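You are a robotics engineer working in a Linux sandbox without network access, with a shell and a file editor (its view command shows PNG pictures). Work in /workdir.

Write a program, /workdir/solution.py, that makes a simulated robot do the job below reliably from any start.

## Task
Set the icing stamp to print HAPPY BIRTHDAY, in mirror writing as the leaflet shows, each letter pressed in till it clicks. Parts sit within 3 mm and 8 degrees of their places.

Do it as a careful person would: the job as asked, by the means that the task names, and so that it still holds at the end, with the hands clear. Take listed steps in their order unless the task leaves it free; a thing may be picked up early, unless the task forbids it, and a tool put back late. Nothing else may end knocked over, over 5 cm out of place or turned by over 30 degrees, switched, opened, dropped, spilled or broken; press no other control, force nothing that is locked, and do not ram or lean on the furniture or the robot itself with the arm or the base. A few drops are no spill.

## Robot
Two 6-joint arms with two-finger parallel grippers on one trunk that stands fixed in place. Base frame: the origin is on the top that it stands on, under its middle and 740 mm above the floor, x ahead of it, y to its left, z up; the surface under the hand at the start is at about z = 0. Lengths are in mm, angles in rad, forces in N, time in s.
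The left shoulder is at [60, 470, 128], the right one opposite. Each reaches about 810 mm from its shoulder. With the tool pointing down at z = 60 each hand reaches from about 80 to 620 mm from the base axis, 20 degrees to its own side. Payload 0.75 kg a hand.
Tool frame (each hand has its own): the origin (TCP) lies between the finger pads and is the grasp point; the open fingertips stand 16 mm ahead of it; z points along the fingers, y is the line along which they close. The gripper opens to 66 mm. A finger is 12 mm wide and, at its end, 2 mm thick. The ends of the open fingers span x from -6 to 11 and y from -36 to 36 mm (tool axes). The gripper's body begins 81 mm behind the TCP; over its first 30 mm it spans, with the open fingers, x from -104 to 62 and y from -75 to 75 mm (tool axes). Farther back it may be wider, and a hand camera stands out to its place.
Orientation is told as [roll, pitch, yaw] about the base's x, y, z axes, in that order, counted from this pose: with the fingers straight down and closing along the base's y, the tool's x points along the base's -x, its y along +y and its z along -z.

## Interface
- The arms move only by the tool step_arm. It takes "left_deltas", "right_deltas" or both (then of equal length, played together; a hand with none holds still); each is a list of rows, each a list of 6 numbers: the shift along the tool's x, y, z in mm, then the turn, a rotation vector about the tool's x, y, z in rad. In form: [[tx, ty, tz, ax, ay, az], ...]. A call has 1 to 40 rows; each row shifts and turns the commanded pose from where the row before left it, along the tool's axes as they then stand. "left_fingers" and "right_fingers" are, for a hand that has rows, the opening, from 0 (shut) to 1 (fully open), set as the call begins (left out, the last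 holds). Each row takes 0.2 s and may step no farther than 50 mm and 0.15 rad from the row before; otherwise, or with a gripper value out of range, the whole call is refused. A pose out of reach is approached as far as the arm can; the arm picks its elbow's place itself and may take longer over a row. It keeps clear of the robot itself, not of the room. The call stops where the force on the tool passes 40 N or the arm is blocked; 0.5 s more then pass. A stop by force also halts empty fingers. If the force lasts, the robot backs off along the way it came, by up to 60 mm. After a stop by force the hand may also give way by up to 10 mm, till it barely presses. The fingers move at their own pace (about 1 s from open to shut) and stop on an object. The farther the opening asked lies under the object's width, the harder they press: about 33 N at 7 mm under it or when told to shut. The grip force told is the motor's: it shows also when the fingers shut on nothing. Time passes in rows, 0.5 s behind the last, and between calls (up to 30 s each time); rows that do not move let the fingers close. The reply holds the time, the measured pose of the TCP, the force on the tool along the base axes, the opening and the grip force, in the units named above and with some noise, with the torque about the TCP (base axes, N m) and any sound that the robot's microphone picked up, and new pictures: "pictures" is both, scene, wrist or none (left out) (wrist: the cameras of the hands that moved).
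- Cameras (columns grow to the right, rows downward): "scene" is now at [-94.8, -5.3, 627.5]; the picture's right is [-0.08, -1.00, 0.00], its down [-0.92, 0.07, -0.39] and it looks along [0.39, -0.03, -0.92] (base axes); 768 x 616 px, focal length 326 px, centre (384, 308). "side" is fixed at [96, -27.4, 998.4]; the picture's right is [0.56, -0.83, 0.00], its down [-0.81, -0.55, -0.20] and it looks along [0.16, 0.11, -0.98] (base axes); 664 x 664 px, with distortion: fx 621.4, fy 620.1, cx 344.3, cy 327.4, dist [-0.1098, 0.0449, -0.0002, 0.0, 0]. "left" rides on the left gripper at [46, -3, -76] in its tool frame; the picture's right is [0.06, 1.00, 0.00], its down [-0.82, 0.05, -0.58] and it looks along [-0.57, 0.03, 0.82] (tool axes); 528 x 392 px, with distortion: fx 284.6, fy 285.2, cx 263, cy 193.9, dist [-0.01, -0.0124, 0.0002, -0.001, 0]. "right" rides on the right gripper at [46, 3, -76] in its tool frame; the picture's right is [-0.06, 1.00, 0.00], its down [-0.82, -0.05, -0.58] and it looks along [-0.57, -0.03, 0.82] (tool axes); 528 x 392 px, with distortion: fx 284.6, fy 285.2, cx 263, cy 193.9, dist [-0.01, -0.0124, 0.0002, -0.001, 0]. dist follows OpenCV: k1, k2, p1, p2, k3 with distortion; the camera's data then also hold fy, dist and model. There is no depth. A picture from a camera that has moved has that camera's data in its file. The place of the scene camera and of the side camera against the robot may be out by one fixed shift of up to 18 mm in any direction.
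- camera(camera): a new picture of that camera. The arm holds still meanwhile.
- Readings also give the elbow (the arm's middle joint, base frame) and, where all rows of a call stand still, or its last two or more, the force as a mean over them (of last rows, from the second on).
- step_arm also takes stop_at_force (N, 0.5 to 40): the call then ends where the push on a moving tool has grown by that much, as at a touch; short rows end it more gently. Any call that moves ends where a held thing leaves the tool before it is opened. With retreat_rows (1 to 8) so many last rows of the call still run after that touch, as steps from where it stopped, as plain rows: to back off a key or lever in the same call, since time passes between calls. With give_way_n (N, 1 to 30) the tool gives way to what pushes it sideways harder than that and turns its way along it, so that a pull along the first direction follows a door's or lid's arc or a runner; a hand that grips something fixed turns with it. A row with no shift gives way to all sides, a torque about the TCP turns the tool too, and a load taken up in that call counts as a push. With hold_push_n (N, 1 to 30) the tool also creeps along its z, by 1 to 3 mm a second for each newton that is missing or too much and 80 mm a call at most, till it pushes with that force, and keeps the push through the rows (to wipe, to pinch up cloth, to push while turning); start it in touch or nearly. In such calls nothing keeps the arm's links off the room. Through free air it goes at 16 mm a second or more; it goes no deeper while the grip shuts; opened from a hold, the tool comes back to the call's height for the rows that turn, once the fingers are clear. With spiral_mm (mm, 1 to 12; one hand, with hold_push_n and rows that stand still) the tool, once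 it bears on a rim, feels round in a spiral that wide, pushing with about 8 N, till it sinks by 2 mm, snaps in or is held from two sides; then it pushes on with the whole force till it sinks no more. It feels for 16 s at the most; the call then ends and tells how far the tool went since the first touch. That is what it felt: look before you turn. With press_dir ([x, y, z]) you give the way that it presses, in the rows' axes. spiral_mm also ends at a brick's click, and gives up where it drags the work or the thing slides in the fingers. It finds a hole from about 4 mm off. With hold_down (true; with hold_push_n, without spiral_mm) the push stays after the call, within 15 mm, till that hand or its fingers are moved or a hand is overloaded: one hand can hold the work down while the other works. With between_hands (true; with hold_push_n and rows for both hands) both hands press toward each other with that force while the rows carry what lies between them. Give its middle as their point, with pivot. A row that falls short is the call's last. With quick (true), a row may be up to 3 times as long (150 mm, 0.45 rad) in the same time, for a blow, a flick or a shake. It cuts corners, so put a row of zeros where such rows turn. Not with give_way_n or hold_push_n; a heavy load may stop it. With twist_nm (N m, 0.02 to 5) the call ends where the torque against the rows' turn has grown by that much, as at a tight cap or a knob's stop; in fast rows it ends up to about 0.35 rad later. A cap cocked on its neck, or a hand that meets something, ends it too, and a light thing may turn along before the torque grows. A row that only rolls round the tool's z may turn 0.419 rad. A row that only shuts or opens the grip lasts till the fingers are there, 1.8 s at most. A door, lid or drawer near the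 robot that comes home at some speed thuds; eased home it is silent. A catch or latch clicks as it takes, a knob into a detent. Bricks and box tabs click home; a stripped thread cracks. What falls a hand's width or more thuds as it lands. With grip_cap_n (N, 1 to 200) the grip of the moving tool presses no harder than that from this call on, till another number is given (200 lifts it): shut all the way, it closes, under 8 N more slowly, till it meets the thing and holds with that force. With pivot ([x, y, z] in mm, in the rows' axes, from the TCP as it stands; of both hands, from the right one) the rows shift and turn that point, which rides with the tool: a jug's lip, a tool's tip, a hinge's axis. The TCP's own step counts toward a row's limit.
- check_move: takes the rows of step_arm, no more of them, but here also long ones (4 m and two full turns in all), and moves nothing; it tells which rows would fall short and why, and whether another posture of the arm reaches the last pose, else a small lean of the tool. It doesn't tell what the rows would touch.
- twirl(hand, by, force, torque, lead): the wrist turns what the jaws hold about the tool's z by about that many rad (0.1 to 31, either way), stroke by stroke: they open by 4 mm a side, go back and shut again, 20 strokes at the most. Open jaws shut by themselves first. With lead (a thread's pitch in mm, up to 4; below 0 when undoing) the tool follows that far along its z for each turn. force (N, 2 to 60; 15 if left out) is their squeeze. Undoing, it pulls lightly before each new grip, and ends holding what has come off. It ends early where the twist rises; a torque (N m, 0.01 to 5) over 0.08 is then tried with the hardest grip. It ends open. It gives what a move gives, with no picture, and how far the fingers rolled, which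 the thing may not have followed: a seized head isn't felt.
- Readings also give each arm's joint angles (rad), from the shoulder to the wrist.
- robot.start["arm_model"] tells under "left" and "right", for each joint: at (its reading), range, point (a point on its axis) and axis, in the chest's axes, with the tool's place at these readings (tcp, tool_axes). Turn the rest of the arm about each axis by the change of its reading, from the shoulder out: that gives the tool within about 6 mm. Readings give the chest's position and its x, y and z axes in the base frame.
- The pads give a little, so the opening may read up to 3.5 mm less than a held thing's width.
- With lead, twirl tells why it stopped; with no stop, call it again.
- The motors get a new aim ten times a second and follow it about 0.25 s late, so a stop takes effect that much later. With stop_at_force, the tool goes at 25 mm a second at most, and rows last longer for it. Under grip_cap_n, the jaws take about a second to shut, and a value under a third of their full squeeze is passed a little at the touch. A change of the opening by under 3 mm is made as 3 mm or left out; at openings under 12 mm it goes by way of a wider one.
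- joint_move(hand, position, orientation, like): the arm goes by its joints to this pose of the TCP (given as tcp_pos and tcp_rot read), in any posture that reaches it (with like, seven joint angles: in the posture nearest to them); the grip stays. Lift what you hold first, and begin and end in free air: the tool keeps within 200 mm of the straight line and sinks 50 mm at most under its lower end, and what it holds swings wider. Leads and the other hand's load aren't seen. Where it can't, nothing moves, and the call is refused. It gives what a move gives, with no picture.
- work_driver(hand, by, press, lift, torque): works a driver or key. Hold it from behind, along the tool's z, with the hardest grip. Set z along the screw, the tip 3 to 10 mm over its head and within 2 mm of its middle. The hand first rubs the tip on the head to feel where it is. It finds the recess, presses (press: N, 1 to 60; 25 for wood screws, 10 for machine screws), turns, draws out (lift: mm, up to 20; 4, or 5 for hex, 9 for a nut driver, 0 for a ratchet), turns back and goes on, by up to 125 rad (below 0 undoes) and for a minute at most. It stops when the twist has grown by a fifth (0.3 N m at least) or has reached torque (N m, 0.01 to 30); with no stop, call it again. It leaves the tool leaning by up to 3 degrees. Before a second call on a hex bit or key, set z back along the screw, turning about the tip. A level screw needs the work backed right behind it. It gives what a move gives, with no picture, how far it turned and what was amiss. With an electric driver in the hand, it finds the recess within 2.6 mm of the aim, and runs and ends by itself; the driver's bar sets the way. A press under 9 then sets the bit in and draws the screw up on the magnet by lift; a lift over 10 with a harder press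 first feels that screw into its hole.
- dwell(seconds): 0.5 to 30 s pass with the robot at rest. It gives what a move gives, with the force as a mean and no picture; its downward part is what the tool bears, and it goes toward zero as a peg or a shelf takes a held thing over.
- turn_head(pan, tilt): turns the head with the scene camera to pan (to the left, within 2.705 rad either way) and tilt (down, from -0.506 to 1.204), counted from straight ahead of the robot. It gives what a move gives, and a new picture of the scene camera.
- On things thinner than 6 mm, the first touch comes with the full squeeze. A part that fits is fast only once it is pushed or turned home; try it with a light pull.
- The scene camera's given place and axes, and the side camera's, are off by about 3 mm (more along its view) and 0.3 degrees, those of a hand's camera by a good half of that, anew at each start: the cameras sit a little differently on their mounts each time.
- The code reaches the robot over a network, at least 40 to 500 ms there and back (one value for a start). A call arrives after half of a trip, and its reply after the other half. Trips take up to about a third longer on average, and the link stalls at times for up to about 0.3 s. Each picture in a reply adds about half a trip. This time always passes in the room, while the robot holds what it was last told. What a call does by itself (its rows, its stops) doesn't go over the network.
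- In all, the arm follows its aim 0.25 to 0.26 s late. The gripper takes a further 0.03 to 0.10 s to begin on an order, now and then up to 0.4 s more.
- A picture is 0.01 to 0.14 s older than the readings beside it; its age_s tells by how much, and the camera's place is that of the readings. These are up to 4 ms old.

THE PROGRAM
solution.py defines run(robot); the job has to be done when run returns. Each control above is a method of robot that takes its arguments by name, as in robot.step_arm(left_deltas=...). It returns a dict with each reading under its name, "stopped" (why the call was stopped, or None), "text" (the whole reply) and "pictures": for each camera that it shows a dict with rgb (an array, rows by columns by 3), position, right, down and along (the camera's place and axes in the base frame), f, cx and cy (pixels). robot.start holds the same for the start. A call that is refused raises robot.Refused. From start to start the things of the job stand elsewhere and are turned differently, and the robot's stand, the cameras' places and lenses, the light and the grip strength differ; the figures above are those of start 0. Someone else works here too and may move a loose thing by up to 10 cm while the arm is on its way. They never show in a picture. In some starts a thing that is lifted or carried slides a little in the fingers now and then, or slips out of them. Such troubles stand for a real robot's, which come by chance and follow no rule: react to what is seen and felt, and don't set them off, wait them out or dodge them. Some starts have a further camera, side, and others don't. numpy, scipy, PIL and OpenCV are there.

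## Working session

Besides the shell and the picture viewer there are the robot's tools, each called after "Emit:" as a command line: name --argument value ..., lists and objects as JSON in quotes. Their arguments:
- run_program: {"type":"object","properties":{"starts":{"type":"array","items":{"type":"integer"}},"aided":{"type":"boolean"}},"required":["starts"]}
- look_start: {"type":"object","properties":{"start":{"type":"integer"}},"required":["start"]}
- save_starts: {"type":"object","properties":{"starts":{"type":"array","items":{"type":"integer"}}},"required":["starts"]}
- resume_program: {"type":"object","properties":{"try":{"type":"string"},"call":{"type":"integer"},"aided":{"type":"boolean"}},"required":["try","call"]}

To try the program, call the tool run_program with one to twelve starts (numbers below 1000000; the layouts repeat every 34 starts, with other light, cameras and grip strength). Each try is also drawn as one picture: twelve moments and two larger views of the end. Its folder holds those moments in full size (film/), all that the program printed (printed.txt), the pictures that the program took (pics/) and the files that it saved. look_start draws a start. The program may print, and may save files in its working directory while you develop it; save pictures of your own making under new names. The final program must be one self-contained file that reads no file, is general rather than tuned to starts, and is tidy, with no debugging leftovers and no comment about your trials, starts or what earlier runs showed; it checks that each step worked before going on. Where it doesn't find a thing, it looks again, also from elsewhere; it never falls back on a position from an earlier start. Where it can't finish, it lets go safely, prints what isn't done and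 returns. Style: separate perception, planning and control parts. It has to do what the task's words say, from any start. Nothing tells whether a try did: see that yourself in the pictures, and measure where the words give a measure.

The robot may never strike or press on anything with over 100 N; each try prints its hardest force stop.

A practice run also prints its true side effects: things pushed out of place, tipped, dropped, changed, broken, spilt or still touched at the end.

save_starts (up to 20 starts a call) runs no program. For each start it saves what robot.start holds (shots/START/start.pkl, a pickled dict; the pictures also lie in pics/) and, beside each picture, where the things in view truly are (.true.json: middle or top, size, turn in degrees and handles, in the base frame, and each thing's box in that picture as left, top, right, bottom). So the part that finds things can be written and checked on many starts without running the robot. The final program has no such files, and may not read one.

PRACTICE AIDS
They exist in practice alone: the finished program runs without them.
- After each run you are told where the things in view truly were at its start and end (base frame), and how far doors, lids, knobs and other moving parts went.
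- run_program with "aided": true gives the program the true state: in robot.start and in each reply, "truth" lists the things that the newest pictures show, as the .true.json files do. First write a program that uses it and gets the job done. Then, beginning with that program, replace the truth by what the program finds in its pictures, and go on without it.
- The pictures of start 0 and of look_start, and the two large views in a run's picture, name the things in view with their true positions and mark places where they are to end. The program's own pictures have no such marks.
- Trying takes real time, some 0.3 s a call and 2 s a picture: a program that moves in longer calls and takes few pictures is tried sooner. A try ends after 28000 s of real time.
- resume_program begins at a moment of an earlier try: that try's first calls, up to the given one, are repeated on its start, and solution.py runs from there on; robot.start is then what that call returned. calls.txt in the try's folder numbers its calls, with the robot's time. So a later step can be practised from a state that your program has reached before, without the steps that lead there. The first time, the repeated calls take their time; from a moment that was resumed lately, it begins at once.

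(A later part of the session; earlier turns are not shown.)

```bash
cd /workdir && ls runs/029_start1020 runs/029_start1020/film | head -40; grep -l "truly" -r runs/029_start1020 --include=*.txt --include=*.json | head; cat runs/029_start1020/printed.txt | head; tail -3 runs/029_start1020/calls.txt | cut -c1-200
```

```text
runs/029_start1020:
calls.txt
film
film.png
pics
printed.txt
solution.py

runs/029_start1020/film:
00_0s.png
01_47s.png
02_90s.png
03_153s.png
04_231s.png
05_322s.png
06_503s.png
07_654s.png
08_817s.png
09_1017s.png
10_1187s.png
11_1410s.png
Done: every letter of HAPPY BIRTHDAY has clicked into its socket.
865 1405.5 s step_arm
866 1406.0 s check_move
867 1410.2 s step_arm
```

View /workdir/runs/029_start1028/film.png

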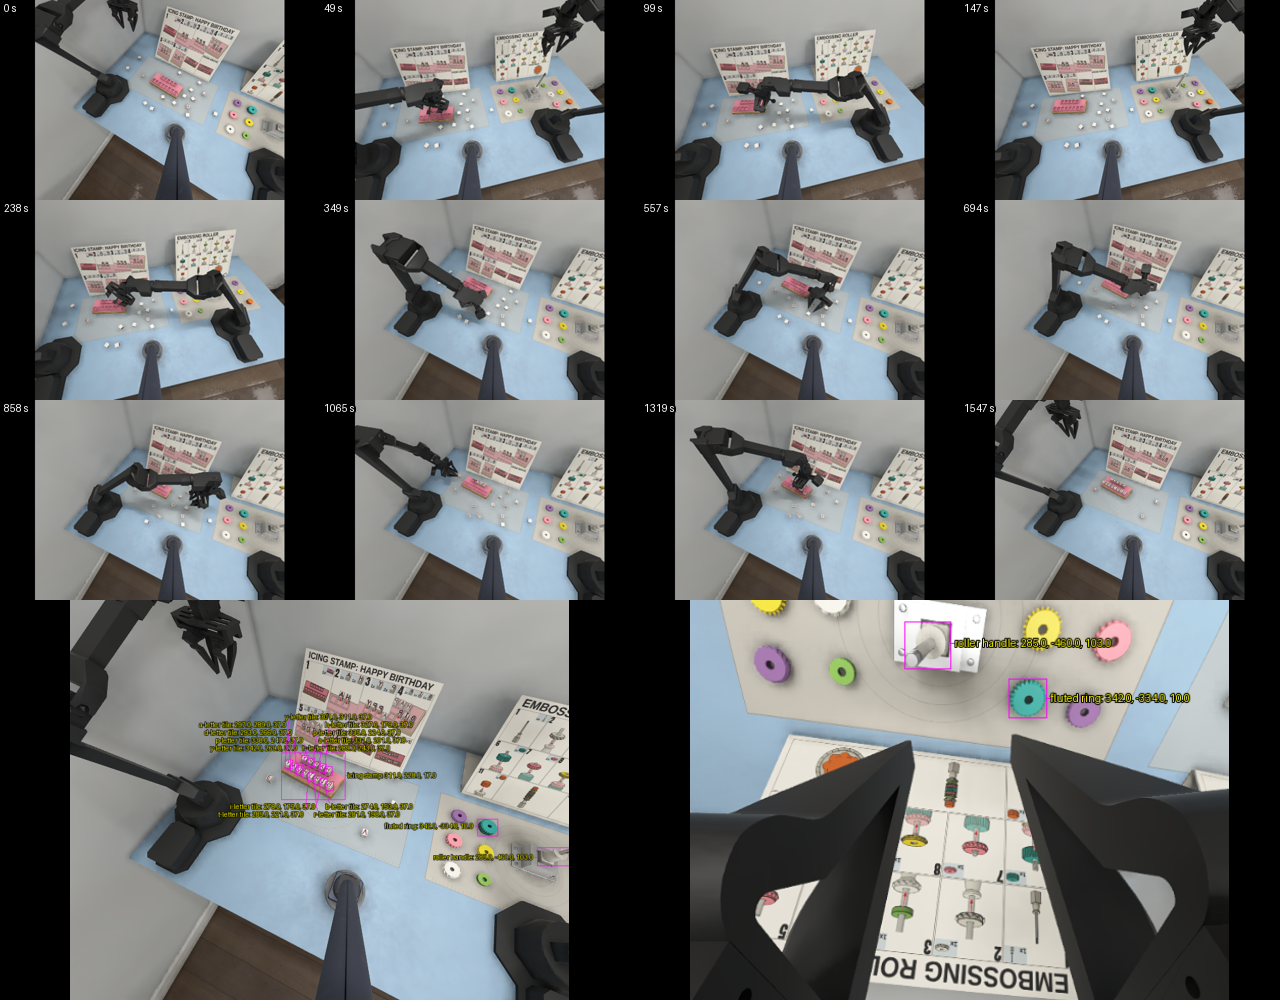

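```bash
cd /workdir; md5sum solution.py; wc -l solution.py; ls; ls -d */ | head -50
```

```text
033ce8781417fe31ded5ab79271560df  solution.py
2056 solution.py
build.py
c1.py
c2.py
cams0.pkl
crop.py
dev.py
dev_tail.py
drop_tail.py
e1.py
e10.py
e11.py
e12.py
e13.py
e14.py
e15.py
e16.py
e17.py
e18.py
e19.py
e2.py
e20.py
e21.py
e3.py
e4.py
e5.py
e6.py
e7.py
e8.py
e9.py
ed.py
g1.py
g2.py
g3.py
g4.py
g5.py
g6.py
k1.py
k2.py
kin0.py
l1.py
l2.py
l3.py
leaf_all.py
leaflets.pkl
lib.py
m1.py
m2.pkl
m2.py
m3.py
m4.py
mont.py
p1.py
p2.py
pics
q1.py
q2.py
q3.py
q4.py
q5.py
q6.py
q7.py
rest.pkl
runs
s1.py
s2.py
shots
show.py
show2.py
show3.py
sim_plan.py
solution.py
spots.pkl
src
src_v1
src_v2
src_v3
src_v4
src_v5
src_v6
src_v7
start0
t1.py
t10.py
t11.py
t12.py
t13.py
t2.py
t3.py
t4.py
t5.py
t6.py
t7.py
t8.py
t9.py
t9b.py
trace.txt
truths.py
v
w1.py
w10.py
w11.py
w12.py
w13.py
w14.py
w15.py
w16.py
w17.py
w2.py
w3.py
w4.py
w5.py
w6.py
w7.py
w8.py
w9.py
x1.py
x2.py
y1.py
y2.py
y3.py
y4.py
y5.py
y6.py
y7.py
y8.py
y9.py
z1.py
z2.py
z3.py
z4.py
z5.py
zm.py
pics/
runs/
shots/
src/
src_v1/
src_v2/
src_v3/
src_v4/
src_v5/
src_v6/
src_v7/
start0/
v/
```

Emit:
run_program --starts '[1032,1033,1034,1035,1036,1037,1038,1039,1040,1041,1042,1043]'

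```text
start 1032: the program ran to its end; ended at 1443 s after 894 calls; force stops 0; side effects: none; picture: runs/030_start1032/film.png
truly, at the start (base frame, mm): icing stamp middle [164.0, 158.0, 17.0], turned -106.0 degrees; h-letter tile middle [256.0, 454.0, 8.0], turned 168.0 degrees; a-letter tile middle [332.0, 205.0, 8.0], turned -59.0 degrees; p-letter tile middle [446.0, -59.0, 8.0], turned -152.0 degrees; p-letter tile middle [280.0, 51.0, 8.0], turned -15.0 degrees; y-letter tile middle [383.0, -145.0, 8.0], turned -150.0 degrees; b-letter tile middle [437.0, 203.0, 8.0], turned -23.0 degrees; i-letter tile middle [135.0, -1.0, 8.0], turned -159.0 degrees; r-letter tile middle [360.0, 144.0, 8.0], turned 175.0 degrees; t-letter tile middle [415.0, 269.0, 8.0], turned -22.0 degrees; h-letter tile middle [468.0, 145.0, 8.0], turned 149.0 degrees; d-letter tile middle [381.0, 326.0, 8.0], turned -113.0 degrees; a-letter tile middle [374.0, 72.0, 8.0], turned -22.0 degrees; y-letter tile middle [214.0, -56.0, 8.0], turned 0.0 degrees; l-letter tile middle [404.0, -54.0, 11.0], turned -97.0 degrees; v-letter tile middle [277.0, 0.0, 11.0], turned 93.0 degrees
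truly, at the end (base frame, mm): icing stamp middle [164.0, 159.0, 17.0], turned -106.0 degrees; h-letter tile middle [144.0, 177.0, 37.0], turned -105.0 degrees; a-letter tile middle [180.0, 130.0, 37.0], turned -106.0 degrees; p-letter tile middle [193.0, 174.0, 37.0], turned -106.0 degrees; p-letter tile middle [187.0, 152.0, 37.0], turned -105.0 degrees; y-letter tile middle [163.0, 243.0, 37.0], turned -105.0 degrees; b-letter tile middle [118.0, 88.0, 37.0], turned -106.0 degrees; i-letter tile middle [125.0, 110.0, 37.0], turned -107.0 degrees; r-letter tile middle [131.0, 132.0, 37.0], turned -105.0 degrees; t-letter tile middle [137.0, 155.0, 37.0], turned -105.0 degrees; h-letter tile middle [174.0, 108.0, 37.0], turned -106.0 degrees; d-letter tile middle [150.0, 199.0, 37.0], turned -105.0 degrees; a-letter tile middle [157.0, 221.0, 37.0], turned -106.0 degrees; y-letter tile middle [199.0, 196.0, 37.0], turned -106.0 degrees; roller handle middle [385.0, -460.0, 103.0], turned -90.0 degrees; e-letter tile middle [338.0, 354.0, 11.0], turned 85.0 degrees
Setback: a tile is not where it was.
Setback: no tile is to be made out at [283.  71.].
Done: every letter of HAPPY BIRTHDAY has clicked into its socket.

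start 1033: the program ran to its end; ended at 1679 s after 960 calls; force stops 0; side effects: none; picture: runs/030_start1033/film.png
truly, at the start (base frame, mm): icing stamp middle [297.0, 84.0, 17.0], turned -178.0 degrees; h-letter tile middle [422.0, 459.0, 8.0], turned -140.0 degrees; a-letter tile middle [253.0, 342.0, 8.0], turned 135.0 degrees; p-letter tile middle [486.0, -134.0, 8.0], turned 106.0 degrees; p-letter tile middle [336.0, 299.0, 8.0], turned -101.0 degrees; y-letter tile middle [163.0, -53.0, 8.0], turned -55.0 degrees; b-letter tile middle [335.0, 239.0, 8.0], turned 72.0 degrees; i-letter tile middle [384.0, -167.0, 8.0], turned 166.0 degrees; r-letter tile middle [489.0, 305.0, 8.0], turned -45.0 degrees; t-letter tile middle [246.0, 459.0, 8.0], turned -124.0 degrees; h-letter tile middle [226.0, -108.0, 8.0], turned -64.0 degrees; d-letter tile middle [293.0, 406.0, 8.0], turned -151.0 degrees; a-letter tile middle [430.0, 214.0, 8.0], turned 69.0 degrees; y-letter tile middle [480.0, -43.0, 8.0], turned 49.0 degrees; v-letter tile middle [277.0, 0.0, 11.0], turned 93.0 degrees; l-letter tile middle [404.0, -54.0, 11.0], turned -97.0 degrees
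truly, at the end (base frame, mm): icing stamp middle [298.0, 85.0, 17.0], turned -178.0 degrees; h-letter tile middle [309.0, 109.0, 37.0], turned -179.0 degrees; a-letter tile middle [355.0, 110.0, 37.0], turned -179.0 degrees; p-letter tile middle [322.0, 61.0, 37.0], turned -179.0 degrees; p-letter tile middle [299.0, 61.0, 37.0], turned -179.0 degrees; y-letter tile middle [378.0, 111.0, 37.0], turned -179.0 degrees; b-letter tile middle [217.0, 107.0, 37.0], turned -179.0 degrees; i-letter tile middle [240.0, 107.0, 37.0], turned -180.0 degrees; r-letter tile middle [263.0, 108.0, 37.0], turned -179.0 degrees; t-letter tile middle [286.0, 109.0, 37.0], turned -179.0 degrees; h-letter tile middle [253.0, 60.0, 37.0], turned -179.0 degrees; d-letter tile middle [332.0, 110.0, 37.0], turned -179.0 degrees; a-letter tile middle [276.0, 60.0, 37.0], turned -179.0 degrees; y-letter tile middle [345.0, 62.0, 37.0], turned -178.0 degrees; roller handle middle [385.0, -460.0, 103.0], turned -90.0 degrees; e-letter tile middle [338.0, 354.0, 11.0], turned 85.0 degrees
Done: every letter of HAPPY BIRTHDAY has clicked into its socket.

start 1034: the program ran to its end; ended at 1332 s after 929 calls; force stops 0; side effects: none; picture: runs/030_start1034/film.png
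truly, at the start (base frame, mm): icing stamp middle [238.0, 131.0, 17.0], turned 25.0 degrees; h-letter tile middle [229.0, 449.0, 8.0], turned 54.0 degrees; a-letter tile middle [425.0, 223.0, 8.0], turned 42.0 degrees; p-letter tile middle [414.0, 33.0, 8.0], turned -69.0 degrees; p-letter tile middle [117.0, 322.0, 8.0], turned -98.0 degrees; y-letter tile middle [185.0, -44.0, 8.0], turned -4.0 degrees; b-letter tile middle [388.0, -116.0, 8.0], turned 60.0 degrees; i-letter tile middle [321.0, 13.0, 8.0], turned 85.0 degrees; r-letter tile middle [378.0, 317.0, 8.0], turned 44.0 degrees; t-letter tile middle [295.0, 496.0, 8.0], turned -12.0 degrees; h-letter tile middle [92.0, 79.0, 8.0], turned -89.0 degrees; d-letter tile middle [384.0, 177.0, 8.0], turned -162.0 degrees; a-letter tile middle [377.0, 372.0, 8.0], turned -54.0 degrees; y-letter tile middle [413.0, 275.0, 8.0], turned 114.0 degrees; roller handle middle [335.0, -460.0, 103.0], turned -90.0 degrees; leaflet middle [589.0, -460.0, 133.0], turned -90.0 degrees
truly, at the end (base frame, mm): icing stamp middle [235.0, 133.0, 17.0], turned 27.0 degrees; h-letter tile middle [236.0, 107.0, 37.0], turned 27.0 degrees; a-letter tile middle [245.0, 165.0, 37.0], turned 27.0 degrees; p-letter tile middle [224.0, 155.0, 37.0], turned 26.0 degrees; p-letter tile middle [204.0, 144.0, 37.0], turned 27.0 degrees; y-letter tile middle [183.0, 134.0, 37.0], turned 26.0 degrees; b-letter tile middle [318.0, 148.0, 37.0], turned 27.0 degrees; i-letter tile middle [297.0, 138.0, 37.0], turned 27.0 degrees; r-letter tile middle [277.0, 128.0, 37.0], turned 27.0 degrees; t-letter tile middle [256.0, 117.0, 37.0], turned 27.0 degrees; h-letter tile middle [265.0, 176.0, 37.0], turned 27.0 degrees; d-letter tile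 middle [215.0, 96.0, 37.0], turned 27.0 degrees; a-letter tile middle [195.0, 86.0, 37.0], turned 27.0 degrees; y-letter tile middle [174.0, 75.0, 37.0], turned 27.0 degrees; roller handle middle [335.0, -460.0, 103.0], turned -90.0 degrees; e-letter tile middle [288.0, 354.0, 11.0], turned 85.0 degrees
Setback: a tile is not where it was.
Setback: no tile is to be made out at [388.  89.].
Done: every letter of HAPPY BIRTHDAY has clicked into its socket.

start 1035: the program ran to its end; ended at 1403 s after 893 calls; force stops 0; side effects: none; picture: runs/030_start1035/film.png
truly, at the start (base frame, mm): icing stamp middle [185.0, 280.0, 17.0], turned -19.0 degrees; h-letter tile middle [304.0, 90.0, 8.0], turned 177.0 degrees; a-letter tile middle [422.0, 449.0, 8.0], turned -57.0 degrees; p-letter tile middle [347.0, 220.0, 8.0], turned -11.0 degrees; p-letter tile middle [357.0, 107.0, 8.0], turned 102.0 degrees; y-letter tile middle [457.0, 123.0, 8.0], turned 4.0 degrees; b-letter tile middle [581.0, -143.0, 8.0], turned 83.0 degrees; i-letter tile middle [262.0, -40.0, 8.0], turned -74.0 degrees; r-letter tile middle [315.0, 46.0, 8.0], turned -84.0 degrees; t-letter tile middle [283.0, 387.0, 8.0], turned -77.0 degrees; h-letter tile middle [307.0, 154.0, 8.0], turned -167.0 degrees; d-letter tile middle [396.0, 349.0, 8.0], turned 82.0 degrees; a-letter tile middle [137.0, 33.0, 8.0], turned 171.0 degrees; y-letter tile middle [421.0, 24.0, 8.0], turned 167.0 degrees; roller handle middle [385.0, -460.0, 103.0], turned -90.0 degrees; zigzag ring middle [356.0, -588.0, 5.0], turned 90.0 degrees
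truly, at the end (base frame, mm): icing stamp middle [183.0, 291.0, 17.0], turned -17.0 degrees; h-letter tile middle [165.0, 271.0, 37.0], turned -17.0 degrees; a-letter tile middle [121.0, 285.0, 37.0], turned -18.0 degrees; p-letter tile middle [190.0, 313.0, 37.0], turned -17.0 degrees; p-letter tile middle [168.0, 320.0, 37.0], turned -18.0 degrees; y-letter tile middle [147.0, 327.0, 37.0], turned -18.0 degrees; b-letter tile middle [253.0, 244.0, 37.0], turned -17.0 degrees; i-letter tile middle [231.0, 250.0, 37.0], turned -17.0 degrees; r-letter tile middle [209.0, 257.0, 37.0], turned -16.0 degrees; t-letter tile middle [187.0, 264.0, 37.0], turned -18.0 degrees; h-letter tile middle [234.0, 300.0, 37.0], turned -17.0 degrees; d-letter tile middle [143.0, 278.0, 37.0], turned -18.0 degrees; a-letter tile middle [212.0, 307.0, 37.0], turned -17.0 degrees; y-letter tile middle [99.0, 292.0, 37.0], turned -17.0 degrees; roller handle middle [385.0, -460.0, 103.0], turned -90.0 degrees; e-letter tile middle [338.0, 354.0, 11.0], turned 85.0 degrees
Done: every letter of HAPPY BIRTHDAY has clicked into its socket.

start 1036: the program ran to its end; ended at 1585 s after 919 calls; force stops 0; side effects: none; picture: runs/030_start1036/film.png
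truly, at the start (base frame, mm): icing stamp middle [314.0, 160.0, 17.0], turned -97.0 degrees; h-letter tile middle [228.0, 366.0, 8.0], turned 64.0 degrees; a-letter tile middle [43.0, 215.0, 8.0], turned -116.0 degrees; p-letter tile middle [205.0, 172.0, 8.0], turned -4.0 degrees; p-letter tile middle [225.0, 93.0, 8.0], turned -85.0 degrees; y-letter tile middle [188.0, 34.0, 8.0], turned -170.0 degrees; b-letter tile middle [396.0, -31.0, 8.0], turned 150.0 degrees; i-letter tile middle [426.0, -105.0, 8.0], turned -63.0 degrees; r-letter tile middle [218.0, 282.0, 8.0], turned -63.0 degrees; t-letter tile middle [157.0, 268.0, 8.0], turned 53.0 degrees; h-letter tile middle [242.0, -181.0, 8.0], turned -110.0 degrees; d-letter tile middle [438.0, 166.0, 8.0], turned 80.0 degrees; a-letter tile middle [141.0, 142.0, 8.0], turned 165.0 degrees; y-letter tile middle [415.0, 62.0, 8.0], turned 48.0 degrees; v-letter tile middle [227.0, 0.0, 11.0], turned 93.0 degrees; l-letter tile middle [354.0, -54.0, 11.0], turned -97.0 degrees
truly, at the end (base frame, mm): icing stamp middle [315.0, 162.0, 17.0], turned -98.0 degrees; h-letter tile middle [333.0, 114.0, 37.0], turned -98.0 degrees; a-letter tile middle [299.0, 223.0, 37.0], turned -97.0 degrees; p-letter tile middle [339.0, 159.0, 37.0], turned -97.0 degrees; p-letter tile middle [342.0, 182.0, 37.0], turned -98.0 degrees; y-letter tile middle [302.0, 245.0, 37.0], turned -98.0 degrees; b-letter tile middle [280.0, 86.0, 37.0], turned -97.0 degrees; i-letter tile middle [283.0, 109.0, 37.0], turned -98.0 degrees; r-letter tile middle [286.0, 131.0, 37.0], turned -98.0 degrees; t-letter tile middle [289.0, 154.0, 37.0], turned -96.0 degrees; h-letter tile middle [293.0, 177.0, 37.0], turned -97.0 degrees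; d-letter tile middle [296.0, 200.0, 37.0], turned -98.0 degrees; a-letter tile middle [336.0, 136.0, 37.0], turned -98.0 degrees; y-letter tile middle [345.0, 205.0, 37.0], turned -98.0 degrees; roller handle middle [335.0, -460.0, 103.0], turned -90.0 degrees; e-letter tile middle [288.0, 354.0, 11.0], turned 85.0 degrees
Done: every letter of HAPPY BIRTHDAY has clicked into its socket.

start 1037: the program ran to its end; ended at 1322 s after 859 calls; force stops 0; side effects: none; picture: runs/030_start1037/film.png
truly, at the start (base frame, mm): icing stamp middle [173.0, 124.0, 17.0], turned -139.0 degrees; h-letter tile middle [103.0, 312.0, 8.0], turned -38.0 degrees; a-letter tile middle [384.0, 182.0, 8.0], turned -47.0 degrees; p-letter tile middle [348.0, 134.0, 8.0], turned -3.0 degrees; p-letter tile middle [336.0, 437.0, 8.0], turned 109.0 degrees; y-letter tile middle [330.0, 5.0, 8.0], turned 132.0 degrees; b-letter tile middle [367.0, 50.0, 8.0], turned 27.0 degrees; i-letter tile middle [105.0, -19.0, 8.0], turned -97.0 degrees; r-letter tile middle [188.0, 472.0, 8.0], turned -148.0 degrees; t-letter tile middle [193.0, 311.0, 8.0], turned -105.0 degrees; h-letter tile middle [336.0, 212.0, 8.0], turned 56.0 degrees; d-letter tile middle [189.0, 256.0, 8.0], turned 98.0 degrees; a-letter tile middle [348.0, 343.0, 8.0], turned -44.0 degrees; y-letter tile middle [431.0, 181.0, 8.0], turned 51.0 degrees; v-letter tile middle [227.0, 0.0, 11.0], turned 93.0 degrees; l-letter tile middle [354.0, -54.0, 11.0], turned -97.0 degrees
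truly, at the end (base frame, mm): icing stamp middle [173.0, 129.0, 17.0], turned -140.0 degrees; h-letter tile middle [166.0, 155.0, 37.0], turned -141.0 degrees; a-letter tile middle [170.0, 96.0, 37.0], turned -142.0 degrees; p-letter tile middle [188.0, 111.0, 37.0], turned -141.0 degrees; p-letter tile middle [206.0, 125.0, 37.0], turned -140.0 degrees; y-letter tile middle [223.0, 140.0, 37.0], turned -140.0 degrees; b-letter tile middle [95.0, 96.0, 37.0], turned -140.0 degrees; i-letter tile middle [113.0, 111.0, 37.0], turned -141.0 degrees; r-letter tile middle [131.0, 125.0, 37.0], turned -140.0 degrees; t-letter tile middle [148.0, 140.0, 37.0], turned -141.0 degrees; h-letter tile middle [153.0, 81.0, 37.0], turned -140.0 degrees; d-letter tile middle [184.0, 169.0, 37.0], turned -140.0 degrees; a-letter tile middle [201.0, 184.0, 37.0], turned -141.0 degrees; y-letter tile middle [219.0, 199.0, 37.0], turned -141.0 degrees; roller handle middle [335.0, -460.0, 103.0], turned -90.0 degrees; e-letter tile middle [288.0, 354.0, 11.0], turned 85.0 degrees
Done: every letter of HAPPY BIRTHDAY has clicked into its socket.

start 1038: the program ran to its end; ended at 1597 s after 889 calls; force stops 0; side effects: none; picture: runs/030_start1038/film.png
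truly, at the start (base frame, mm): icing stamp middle [358.0, 152.0, 17.0], turned -90.0 degrees; h-letter tile middle [230.0, 361.0, 8.0], turned -116.0 degrees; a-letter tile middle [339.0, -48.0, 8.0], turned 177.0 degrees; p-letter tile middle [271.0, 111.0, 8.0], turned 34.0 degrees; p-letter tile middle [161.0, 115.0, 8.0], turned 59.0 degrees; y-letter tile middle [499.0, 47.0, 8.0], turned -50.0 degrees; b-letter tile middle [278.0, 222.0, 8.0], turned -43.0 degrees; i-letter tile middle [509.0, 135.0, 8.0], turned 28.0 degrees; r-letter tile middle [226.0, 467.0, 8.0], turned 109.0 degrees; t-letter tile middle [390.0, 297.0, 8.0], turned 98.0 degrees; h-letter tile middle [206.0, 258.0, 8.0], turned 152.0 degrees; d-letter tile middle [333.0, 308.0, 8.0], turned -84.0 degrees; a-letter tile middle [382.0, 16.0, 8.0], turned -78.0 degrees; y-letter tile middle [463.0, -74.0, 8.0], turned -180.0 degrees; v-letter tile middle [277.0, 0.0, 11.0], turned 93.0 degrees; l-letter tile middle [404.0, -54.0, 11.0], turned -97.0 degrees
truly, at the end (base frame, mm): icing stamp middle [352.0, 163.0, 17.0], turned -90.0 degrees; h-letter tile middle [328.0, 174.0, 37.0], turned -90.0 degrees; a-letter tile middle [328.0, 220.0, 37.0], turned -90.0 degrees; p-letter tile middle [376.0, 162.0, 37.0], turned -90.0 degrees; p-letter tile middle [376.0, 185.0, 37.0], turned -90.0 degrees; y-letter tile middle [376.0, 208.0, 37.0], turned -90.0 degrees; b-letter tile middle [328.0, 82.0, 37.0], turned -90.0 degrees; i-letter tile middle [328.0, 105.0, 37.0], turned -90.0 degrees; r-letter tile middle [328.0, 128.0, 37.0], turned -90.0 degrees; t-letter tile middle [328.0, 151.0, 37.0], turned -90.0 degrees; h-letter tile middle [376.0, 116.0, 37.0], turned -90.0 degrees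; d-letter tile middle [328.0, 197.0, 37.0], turned -89.0 degrees; a-letter tile middle [376.0, 139.0, 37.0], turned -90.0 degrees; y-letter tile middle [328.0, 243.0, 37.0], turned -90.0 degrees; roller handle middle [385.0, -460.0, 103.0], turned -90.0 degrees; e-letter tile middle [338.0, 354.0, 11.0], turned 85.0 degrees
Done: every letter of HAPPY BIRTHDAY has clicked into its socket.

start 1039: the program ran to its end; ended at 1524 s after 905 calls; force stops 0; side effects: none; picture: runs/030_start1039/film.png
truly, at the start (base frame, mm): icing stamp middle [173.0, 206.0, 17.0], turned -77.0 degrees; h-letter tile middle [477.0, 395.0, 8.0], turned -62.0 degrees; a-letter tile middle [381.0, 163.0, 8.0], turned 106.0 degrees; p-letter tile middle [491.0, -102.0, 8.0], turned -147.0 degrees; p-letter tile middle [370.0, 482.0, 8.0], turned -57.0 degrees; y-letter tile middle [411.0, 255.0, 8.0], turned 128.0 degrees; b-letter tile middle [117.0, 51.0, 8.0], turned -54.0 degrees; i-letter tile middle [382.0, 116.0, 8.0], turned -46.0 degrees; r-letter tile middle [330.0, 237.0, 8.0], turned 159.0 degrees; t-letter tile middle [496.0, 199.0, 8.0], turned -178.0 degrees; h-letter tile middle [316.0, -9.0, 8.0], turned -72.0 degrees; d-letter tile middle [312.0, 281.0, 8.0], turned -36.0 degrees; a-letter tile middle [314.0, 96.0, 8.0], turned -165.0 degrees; y-letter tile middle [353.0, -67.0, 8.0], turned -118.0 degrees; v-letter tile middle [277.0, 50.0, 11.0], turned 93.0 degrees; l-letter tile middle [404.0, -4.0, 11.0], turned -97.0 degrees
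truly, at the end (base frame, mm): icing stamp middle [81.0, 245.0, 17.0], turned -77.0 degrees; h-letter tile middle [55.0, 251.0, 37.0], turned -77.0 degrees; a-letter tile middle [45.0, 295.0, 37.0], turned -78.0 degrees; p-letter tile middle [100.0, 272.0, 37.0], turned -77.0 degrees; p-letter tile middle [105.0, 250.0, 37.0], turned -78.0 degrees; y-letter tile middle [40.0, 318.0, 37.0], turned -77.0 degrees; b-letter tile middle [76.0, 161.0, 37.0], turned -77.0 degrees; i-letter tile middle [70.0, 183.0, 37.0], turned -77.0 degrees; r-letter tile middle [65.0, 206.0, 37.0], turned -78.0 degrees; t-letter tile middle [60.0, 228.0, 37.0], turned -77.0 degrees; h-letter tile middle [115.0, 205.0, 37.0], turned -77.0 degrees; d-letter tile middle [50.0, 273.0, 37.0], turned -78.0 degrees; a-letter tile middle [110.0, 227.0, 37.0], turned -78.0 degrees; y-letter tile middle [95.0, 295.0, 37.0], turned -78.0 degrees; roller handle middle [385.0, -410.0, 103.0], turned -90.0 degrees; e-letter tile middle [338.0, 404.0, 11.0], turned 85.0 degrees
Setback: the stamp has been moved.
Done: every letter of HAPPY BIRTHDAY has clicked into its socket.

start 1040: the program ran to its end; ended at 1510 s after 945 calls; force stops 0; side effects: none; picture: runs/030_start1040/film.png
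truly, at the start (base frame, mm): icing stamp middle [317.0, 143.0, 17.0], turned -94.0 degrees; h-letter tile middle [194.0, 182.0, 8.0], turned 41.0 degrees; a-letter tile middle [432.0, 124.0, 8.0], turned 24.0 degrees; p-letter tile middle [407.0, 181.0, 8.0], turned 53.0 degrees; p-letter tile middle [126.0, 317.0, 8.0], turned -36.0 degrees; y-letter tile middle [217.0, -52.0, 8.0], turned -130.0 degrees; b-letter tile middle [106.0, 126.0, 8.0], turned -72.0 degrees; i-letter tile middle [285.0, 3.0, 8.0], turned 120.0 degrees; r-letter tile middle [359.0, 389.0, 8.0], turned 70.0 degrees; t-letter tile middle [147.0, 207.0, 8.0], turned 108.0 degrees; h-letter tile middle [462.0, -97.0, 8.0], turned 130.0 degrees; d-letter tile middle [209.0, 291.0, 8.0], turned -50.0 degrees; a-letter tile middle [255.0, 287.0, 8.0], turned -9.0 degrees; y-letter tile middle [239.0, -125.0, 8.0], turned -25.0 degrees; roller handle middle [335.0, -460.0, 103.0], turned -90.0 degrees; leaflet middle [589.0, -460.0, 133.0], turned -90.0 degrees
truly, at the end (base frame, mm): icing stamp middle [314.0, 145.0, 17.0], turned -94.0 degrees; h-letter tile middle [335.0, 97.0, 37.0], turned -94.0 degrees; a-letter tile middle [337.0, 120.0, 37.0], turned -94.0 degrees; p-letter tile middle [338.0, 143.0, 37.0], turned -94.0 degrees; p-letter tile middle [340.0, 166.0, 37.0], turned -94.0 degrees; y-letter tile middle [341.0, 189.0, 37.0], turned -94.0 degrees; b-letter tile middle [285.0, 66.0, 37.0], turned -94.0 degrees; i-letter tile middle [286.0, 89.0, 37.0], turned -94.0 degrees; r-letter tile middle [288.0, 112.0, 37.0], turned -94.0 degrees; t-letter tile middle [290.0, 135.0, 37.0], turned -93.0 degrees; h-letter tile middle [291.0, 158.0, 37.0], turned -93.0 degrees;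 d-letter tile middle [293.0, 181.0, 37.0], turned -93.0 degrees; a-letter tile middle [294.0, 204.0, 37.0], turned -94.0 degrees; y-letter tile middle [296.0, 227.0, 37.0], turned -94.0 degrees; roller handle middle [335.0, -460.0, 103.0], turned -90.0 degrees; e-letter tile middle [288.0, 354.0, 11.0], turned 85.0 degrees
Setback: a tile is not where it was.
Setback: no tile is to be made out at [424. 130.].
Done: every letter of HAPPY BIRTHDAY has clicked into its socket.

start 1041: the program ran to its end; ended at 1462 s after 981 calls; force stops 0; side effects: none; picture: runs/030_start1041/film.png
truly, at the start (base frame, mm): icing stamp middle [354.0, 154.0, 17.0], turned -11.0 degrees; h-letter tile middle [347.0, 489.0, 8.0], turned -9.0 degrees; a-letter tile middle [410.0, 15.0, 8.0], turned 58.0 degrees; p-letter tile middle [489.0, 284.0, 8.0], turned 72.0 degrees; p-letter tile middle [366.0, 408.0, 8.0], turned 178.0 degrees; y-letter tile middle [411.0, 257.0, 8.0], turned 125.0 degrees; b-letter tile middle [228.0, -14.0, 8.0], turned -83.0 degrees; i-letter tile middle [283.0, -41.0, 8.0], turned -106.0 degrees; r-letter tile middle [412.0, 305.0, 8.0], turned -52.0 degrees; t-letter tile middle [315.0, 269.0, 8.0], turned -19.0 degrees; h-letter tile middle [390.0, -95.0, 8.0], turned -53.0 degrees; d-letter tile middle [488.0, 227.0, 8.0], turned -89.0 degrees; a-letter tile middle [164.0, 343.0, 8.0], turned 119.0 degrees; y-letter tile middle [284.0, -121.0, 8.0], turned -156.0 degrees; roller handle middle [385.0, -460.0, 103.0], turned -90.0 degrees; zigzag ring middle [356.0, -588.0, 5.0], turned 90.0 degrees
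truly, at the end (base frame, mm): icing stamp middle [267.0, 186.0, 17.0], turned -12.0 degrees; h-letter tile middle [251.0, 165.0, 37.0], turned -11.0 degrees; a-letter tile middle [294.0, 205.0, 37.0], turned -12.0 degrees; p-letter tile middle [272.0, 209.0, 37.0], turned -12.0 degrees; p-letter tile middle [249.0, 214.0, 37.0], turned -11.0 degrees; y-letter tile middle [183.0, 179.0, 37.0], turned -12.0 degrees; b-letter tile middle [341.0, 146.0, 37.0], turned -11.0 degrees; i-letter tile middle [318.0, 151.0, 37.0], turned -12.0 degrees; r-letter tile middle [296.0, 155.0, 37.0], turned -13.0 degrees; t-letter tile middle [273.0, 160.0, 37.0], turned -12.0 degrees; h-letter tile middle [317.0, 200.0, 37.0], turned -11.0 degrees; d-letter tile middle [228.0, 169.0, 37.0], turned -12.0 degrees; a-letter tile middle [206.0, 174.0, 37.0], turned -12.0 degrees; y-letter tile middle [227.0, 219.0, 37.0], turned -12.0 degrees; roller handle middle [385.0, -460.0, 103.0], turned -90.0 degrees; e-letter tile middle [338.0, 354.0, 11.0], turned 85.0 degrees
Setback: the stamp has been moved.
Done: every letter of HAPPY BIRTHDAY has clicked into its socket.

start 1042: the program ran to its end; ended at 1424 s after 928 calls; force stops 0; side effects: none; picture: runs/030_start1042/film.png
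truly, at the start (base frame, mm): icing stamp middle [263.0, 194.0, 17.0], turned -96.0 degrees; h-letter tile middle [148.0, 185.0, 8.0], turned 97.0 degrees; a-letter tile middle [329.0, 478.0, 8.0], turned -123.0 degrees; p-letter tile middle [393.0, -8.0, 8.0], turned -78.0 degrees; p-letter tile middle [347.0, 422.0, 8.0], turned 26.0 degrees; y-letter tile middle [380.0, 146.0, 8.0], turned 159.0 degrees; b-letter tile middle [59.0, 239.0, 8.0], turned 81.0 degrees; i-letter tile middle [300.0, 371.0, 8.0], turned 175.0 degrees; r-letter tile middle [92.0, 193.0, 8.0], turned -152.0 degrees; t-letter tile middle [380.0, 331.0, 8.0], turned -147.0 degrees; h-letter tile middle [107.0, -42.0, 8.0], turned -46.0 degrees; d-letter tile middle [199.0, 509.0, 8.0], turned 49.0 degrees; a-letter tile middle [89.0, 128.0, 8.0], turned 164.0 degrees; y-letter tile middle [392.0, 249.0, 8.0], turned -56.0 degrees; leaflet middle [539.0, -410.0, 133.0], turned -90.0 degrees; roller handle middle [285.0, -410.0, 103.0], turned -90.0 degrees
truly, at the end (base frame, mm): icing stamp middle [263.0, 197.0, 17.0], turned -97.0 degrees; h-letter tile middle [281.0, 149.0, 37.0], turned -96.0 degrees; a-letter tile middle [246.0, 257.0, 37.0], turned -96.0 degrees; p-letter tile middle [287.0, 194.0, 37.0], turned -96.0 degrees; p-letter tile middle [290.0, 217.0, 37.0], turned -97.0 degrees; y-letter tile middle [249.0, 280.0, 37.0], turned -96.0 degrees; b-letter tile middle [229.0, 120.0, 37.0], turned -97.0 degrees; i-letter tile middle [232.0, 143.0, 37.0], turned -97.0 degrees; r-letter tile middle [235.0, 166.0, 37.0], turned -97.0 degrees; t-letter tile middle [238.0, 189.0, 37.0], turned -96.0 degrees; h-letter tile middle [241.0, 212.0, 37.0], turned -96.0 degrees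; d-letter tile middle [243.0, 235.0, 37.0], turned -97.0 degrees; a-letter tile middle [284.0, 172.0, 37.0], turned -97.0 degrees; y-letter tile middle [292.0, 240.0, 37.0], turned -97.0 degrees; roller handle middle [285.0, -410.0, 103.0], turned -90.0 degrees; e-letter tile middle [238.0, 404.0, 11.0], turned 85.0 degrees
Setback: no tile is to be made out at [-1. 82.].
Done: every letter of HAPPY BIRTHDAY has clicked into its socket.

start 1043: the program ran to its end; ended at 1401 s after 932 calls; force stops 0; side effects: none; picture: runs/030_start1043/film.png
truly, at the start (base frame, mm): icing stamp middle [301.0, 201.0, 17.0], turned -180.0 degrees; h-letter tile middle [349.0, 101.0, 8.0], turned -74.0 degrees; a-letter tile middle [273.0, 21.0, 8.0], turned -174.0 degrees; p-letter tile middle [319.0, -6.0, 8.0], turned 92.0 degrees; p-letter tile middle [392.0, 295.0, 8.0], turned -14.0 degrees; y-letter tile middle [285.0, 102.0, 8.0], turned -58.0 degrees; b-letter tile middle [370.0, 35.0, 8.0], turned -149.0 degrees; i-letter tile middle [453.0, 118.0, 8.0], turned -72.0 degrees; r-letter tile middle [107.0, 226.0, 8.0], turned 61.0 degrees; t-letter tile middle [352.0, 437.0, 8.0], turned 123.0 degrees; h-letter tile middle [450.0, -26.0, 8.0], turned 91.0 degrees; d-letter tile middle [253.0, 490.0, 8.0], turned 145.0 degrees; a-letter tile middle [393.0, 447.0, 8.0], turned 94.0 degrees; y-letter tile middle [217.0, 70.0, 8.0], turned 68.0 degrees; roller handle middle [335.0, -460.0, 103.0], turned -90.0 degrees; leaflet middle [589.0, -460.0, 133.0], turned -90.0 degrees
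truly, at the end (base frame, mm): icing stamp middle [299.0, 202.0, 17.0], turned 180.0 degrees; h-letter tile middle [253.0, 178.0, 37.0], turned 180.0 degrees; a-letter tile middle [276.0, 178.0, 37.0], turned 180.0 degrees; p-letter tile middle [322.0, 178.0, 37.0], turned -179.0 degrees; p-letter tile middle [299.0, 178.0, 37.0], turned 180.0 degrees; y-letter tile middle [380.0, 226.0, 37.0], turned 179.0 degrees; b-letter tile middle [219.0, 226.0, 37.0], turned 179.0 degrees; i-letter tile middle [242.0, 226.0, 37.0], turned 179.0 degrees; r-letter tile middle [265.0, 226.0, 37.0], turned 179.0 degrees; t-letter tile middle [288.0, 226.0, 37.0], turned -180.0 degrees; h-letter tile middle [311.0, 226.0, 37.0], turned 180.0 degrees; d-letter tile middle [334.0, 226.0, 37.0], turned -180.0 degrees; a-letter tile middle [357.0, 226.0, 37.0], turned 179.0 degrees; y-letter tile middle [345.0, 178.0, 37.0], turned 180.0 degrees; roller handle middle [335.0, -460.0, 103.0], turned -90.0 degrees; e-letter tile middle [288.0, 354.0, 11.0], turned 85.0 degrees
Done: every letter of HAPPY BIRTHDAY has clicked into its socket.
```

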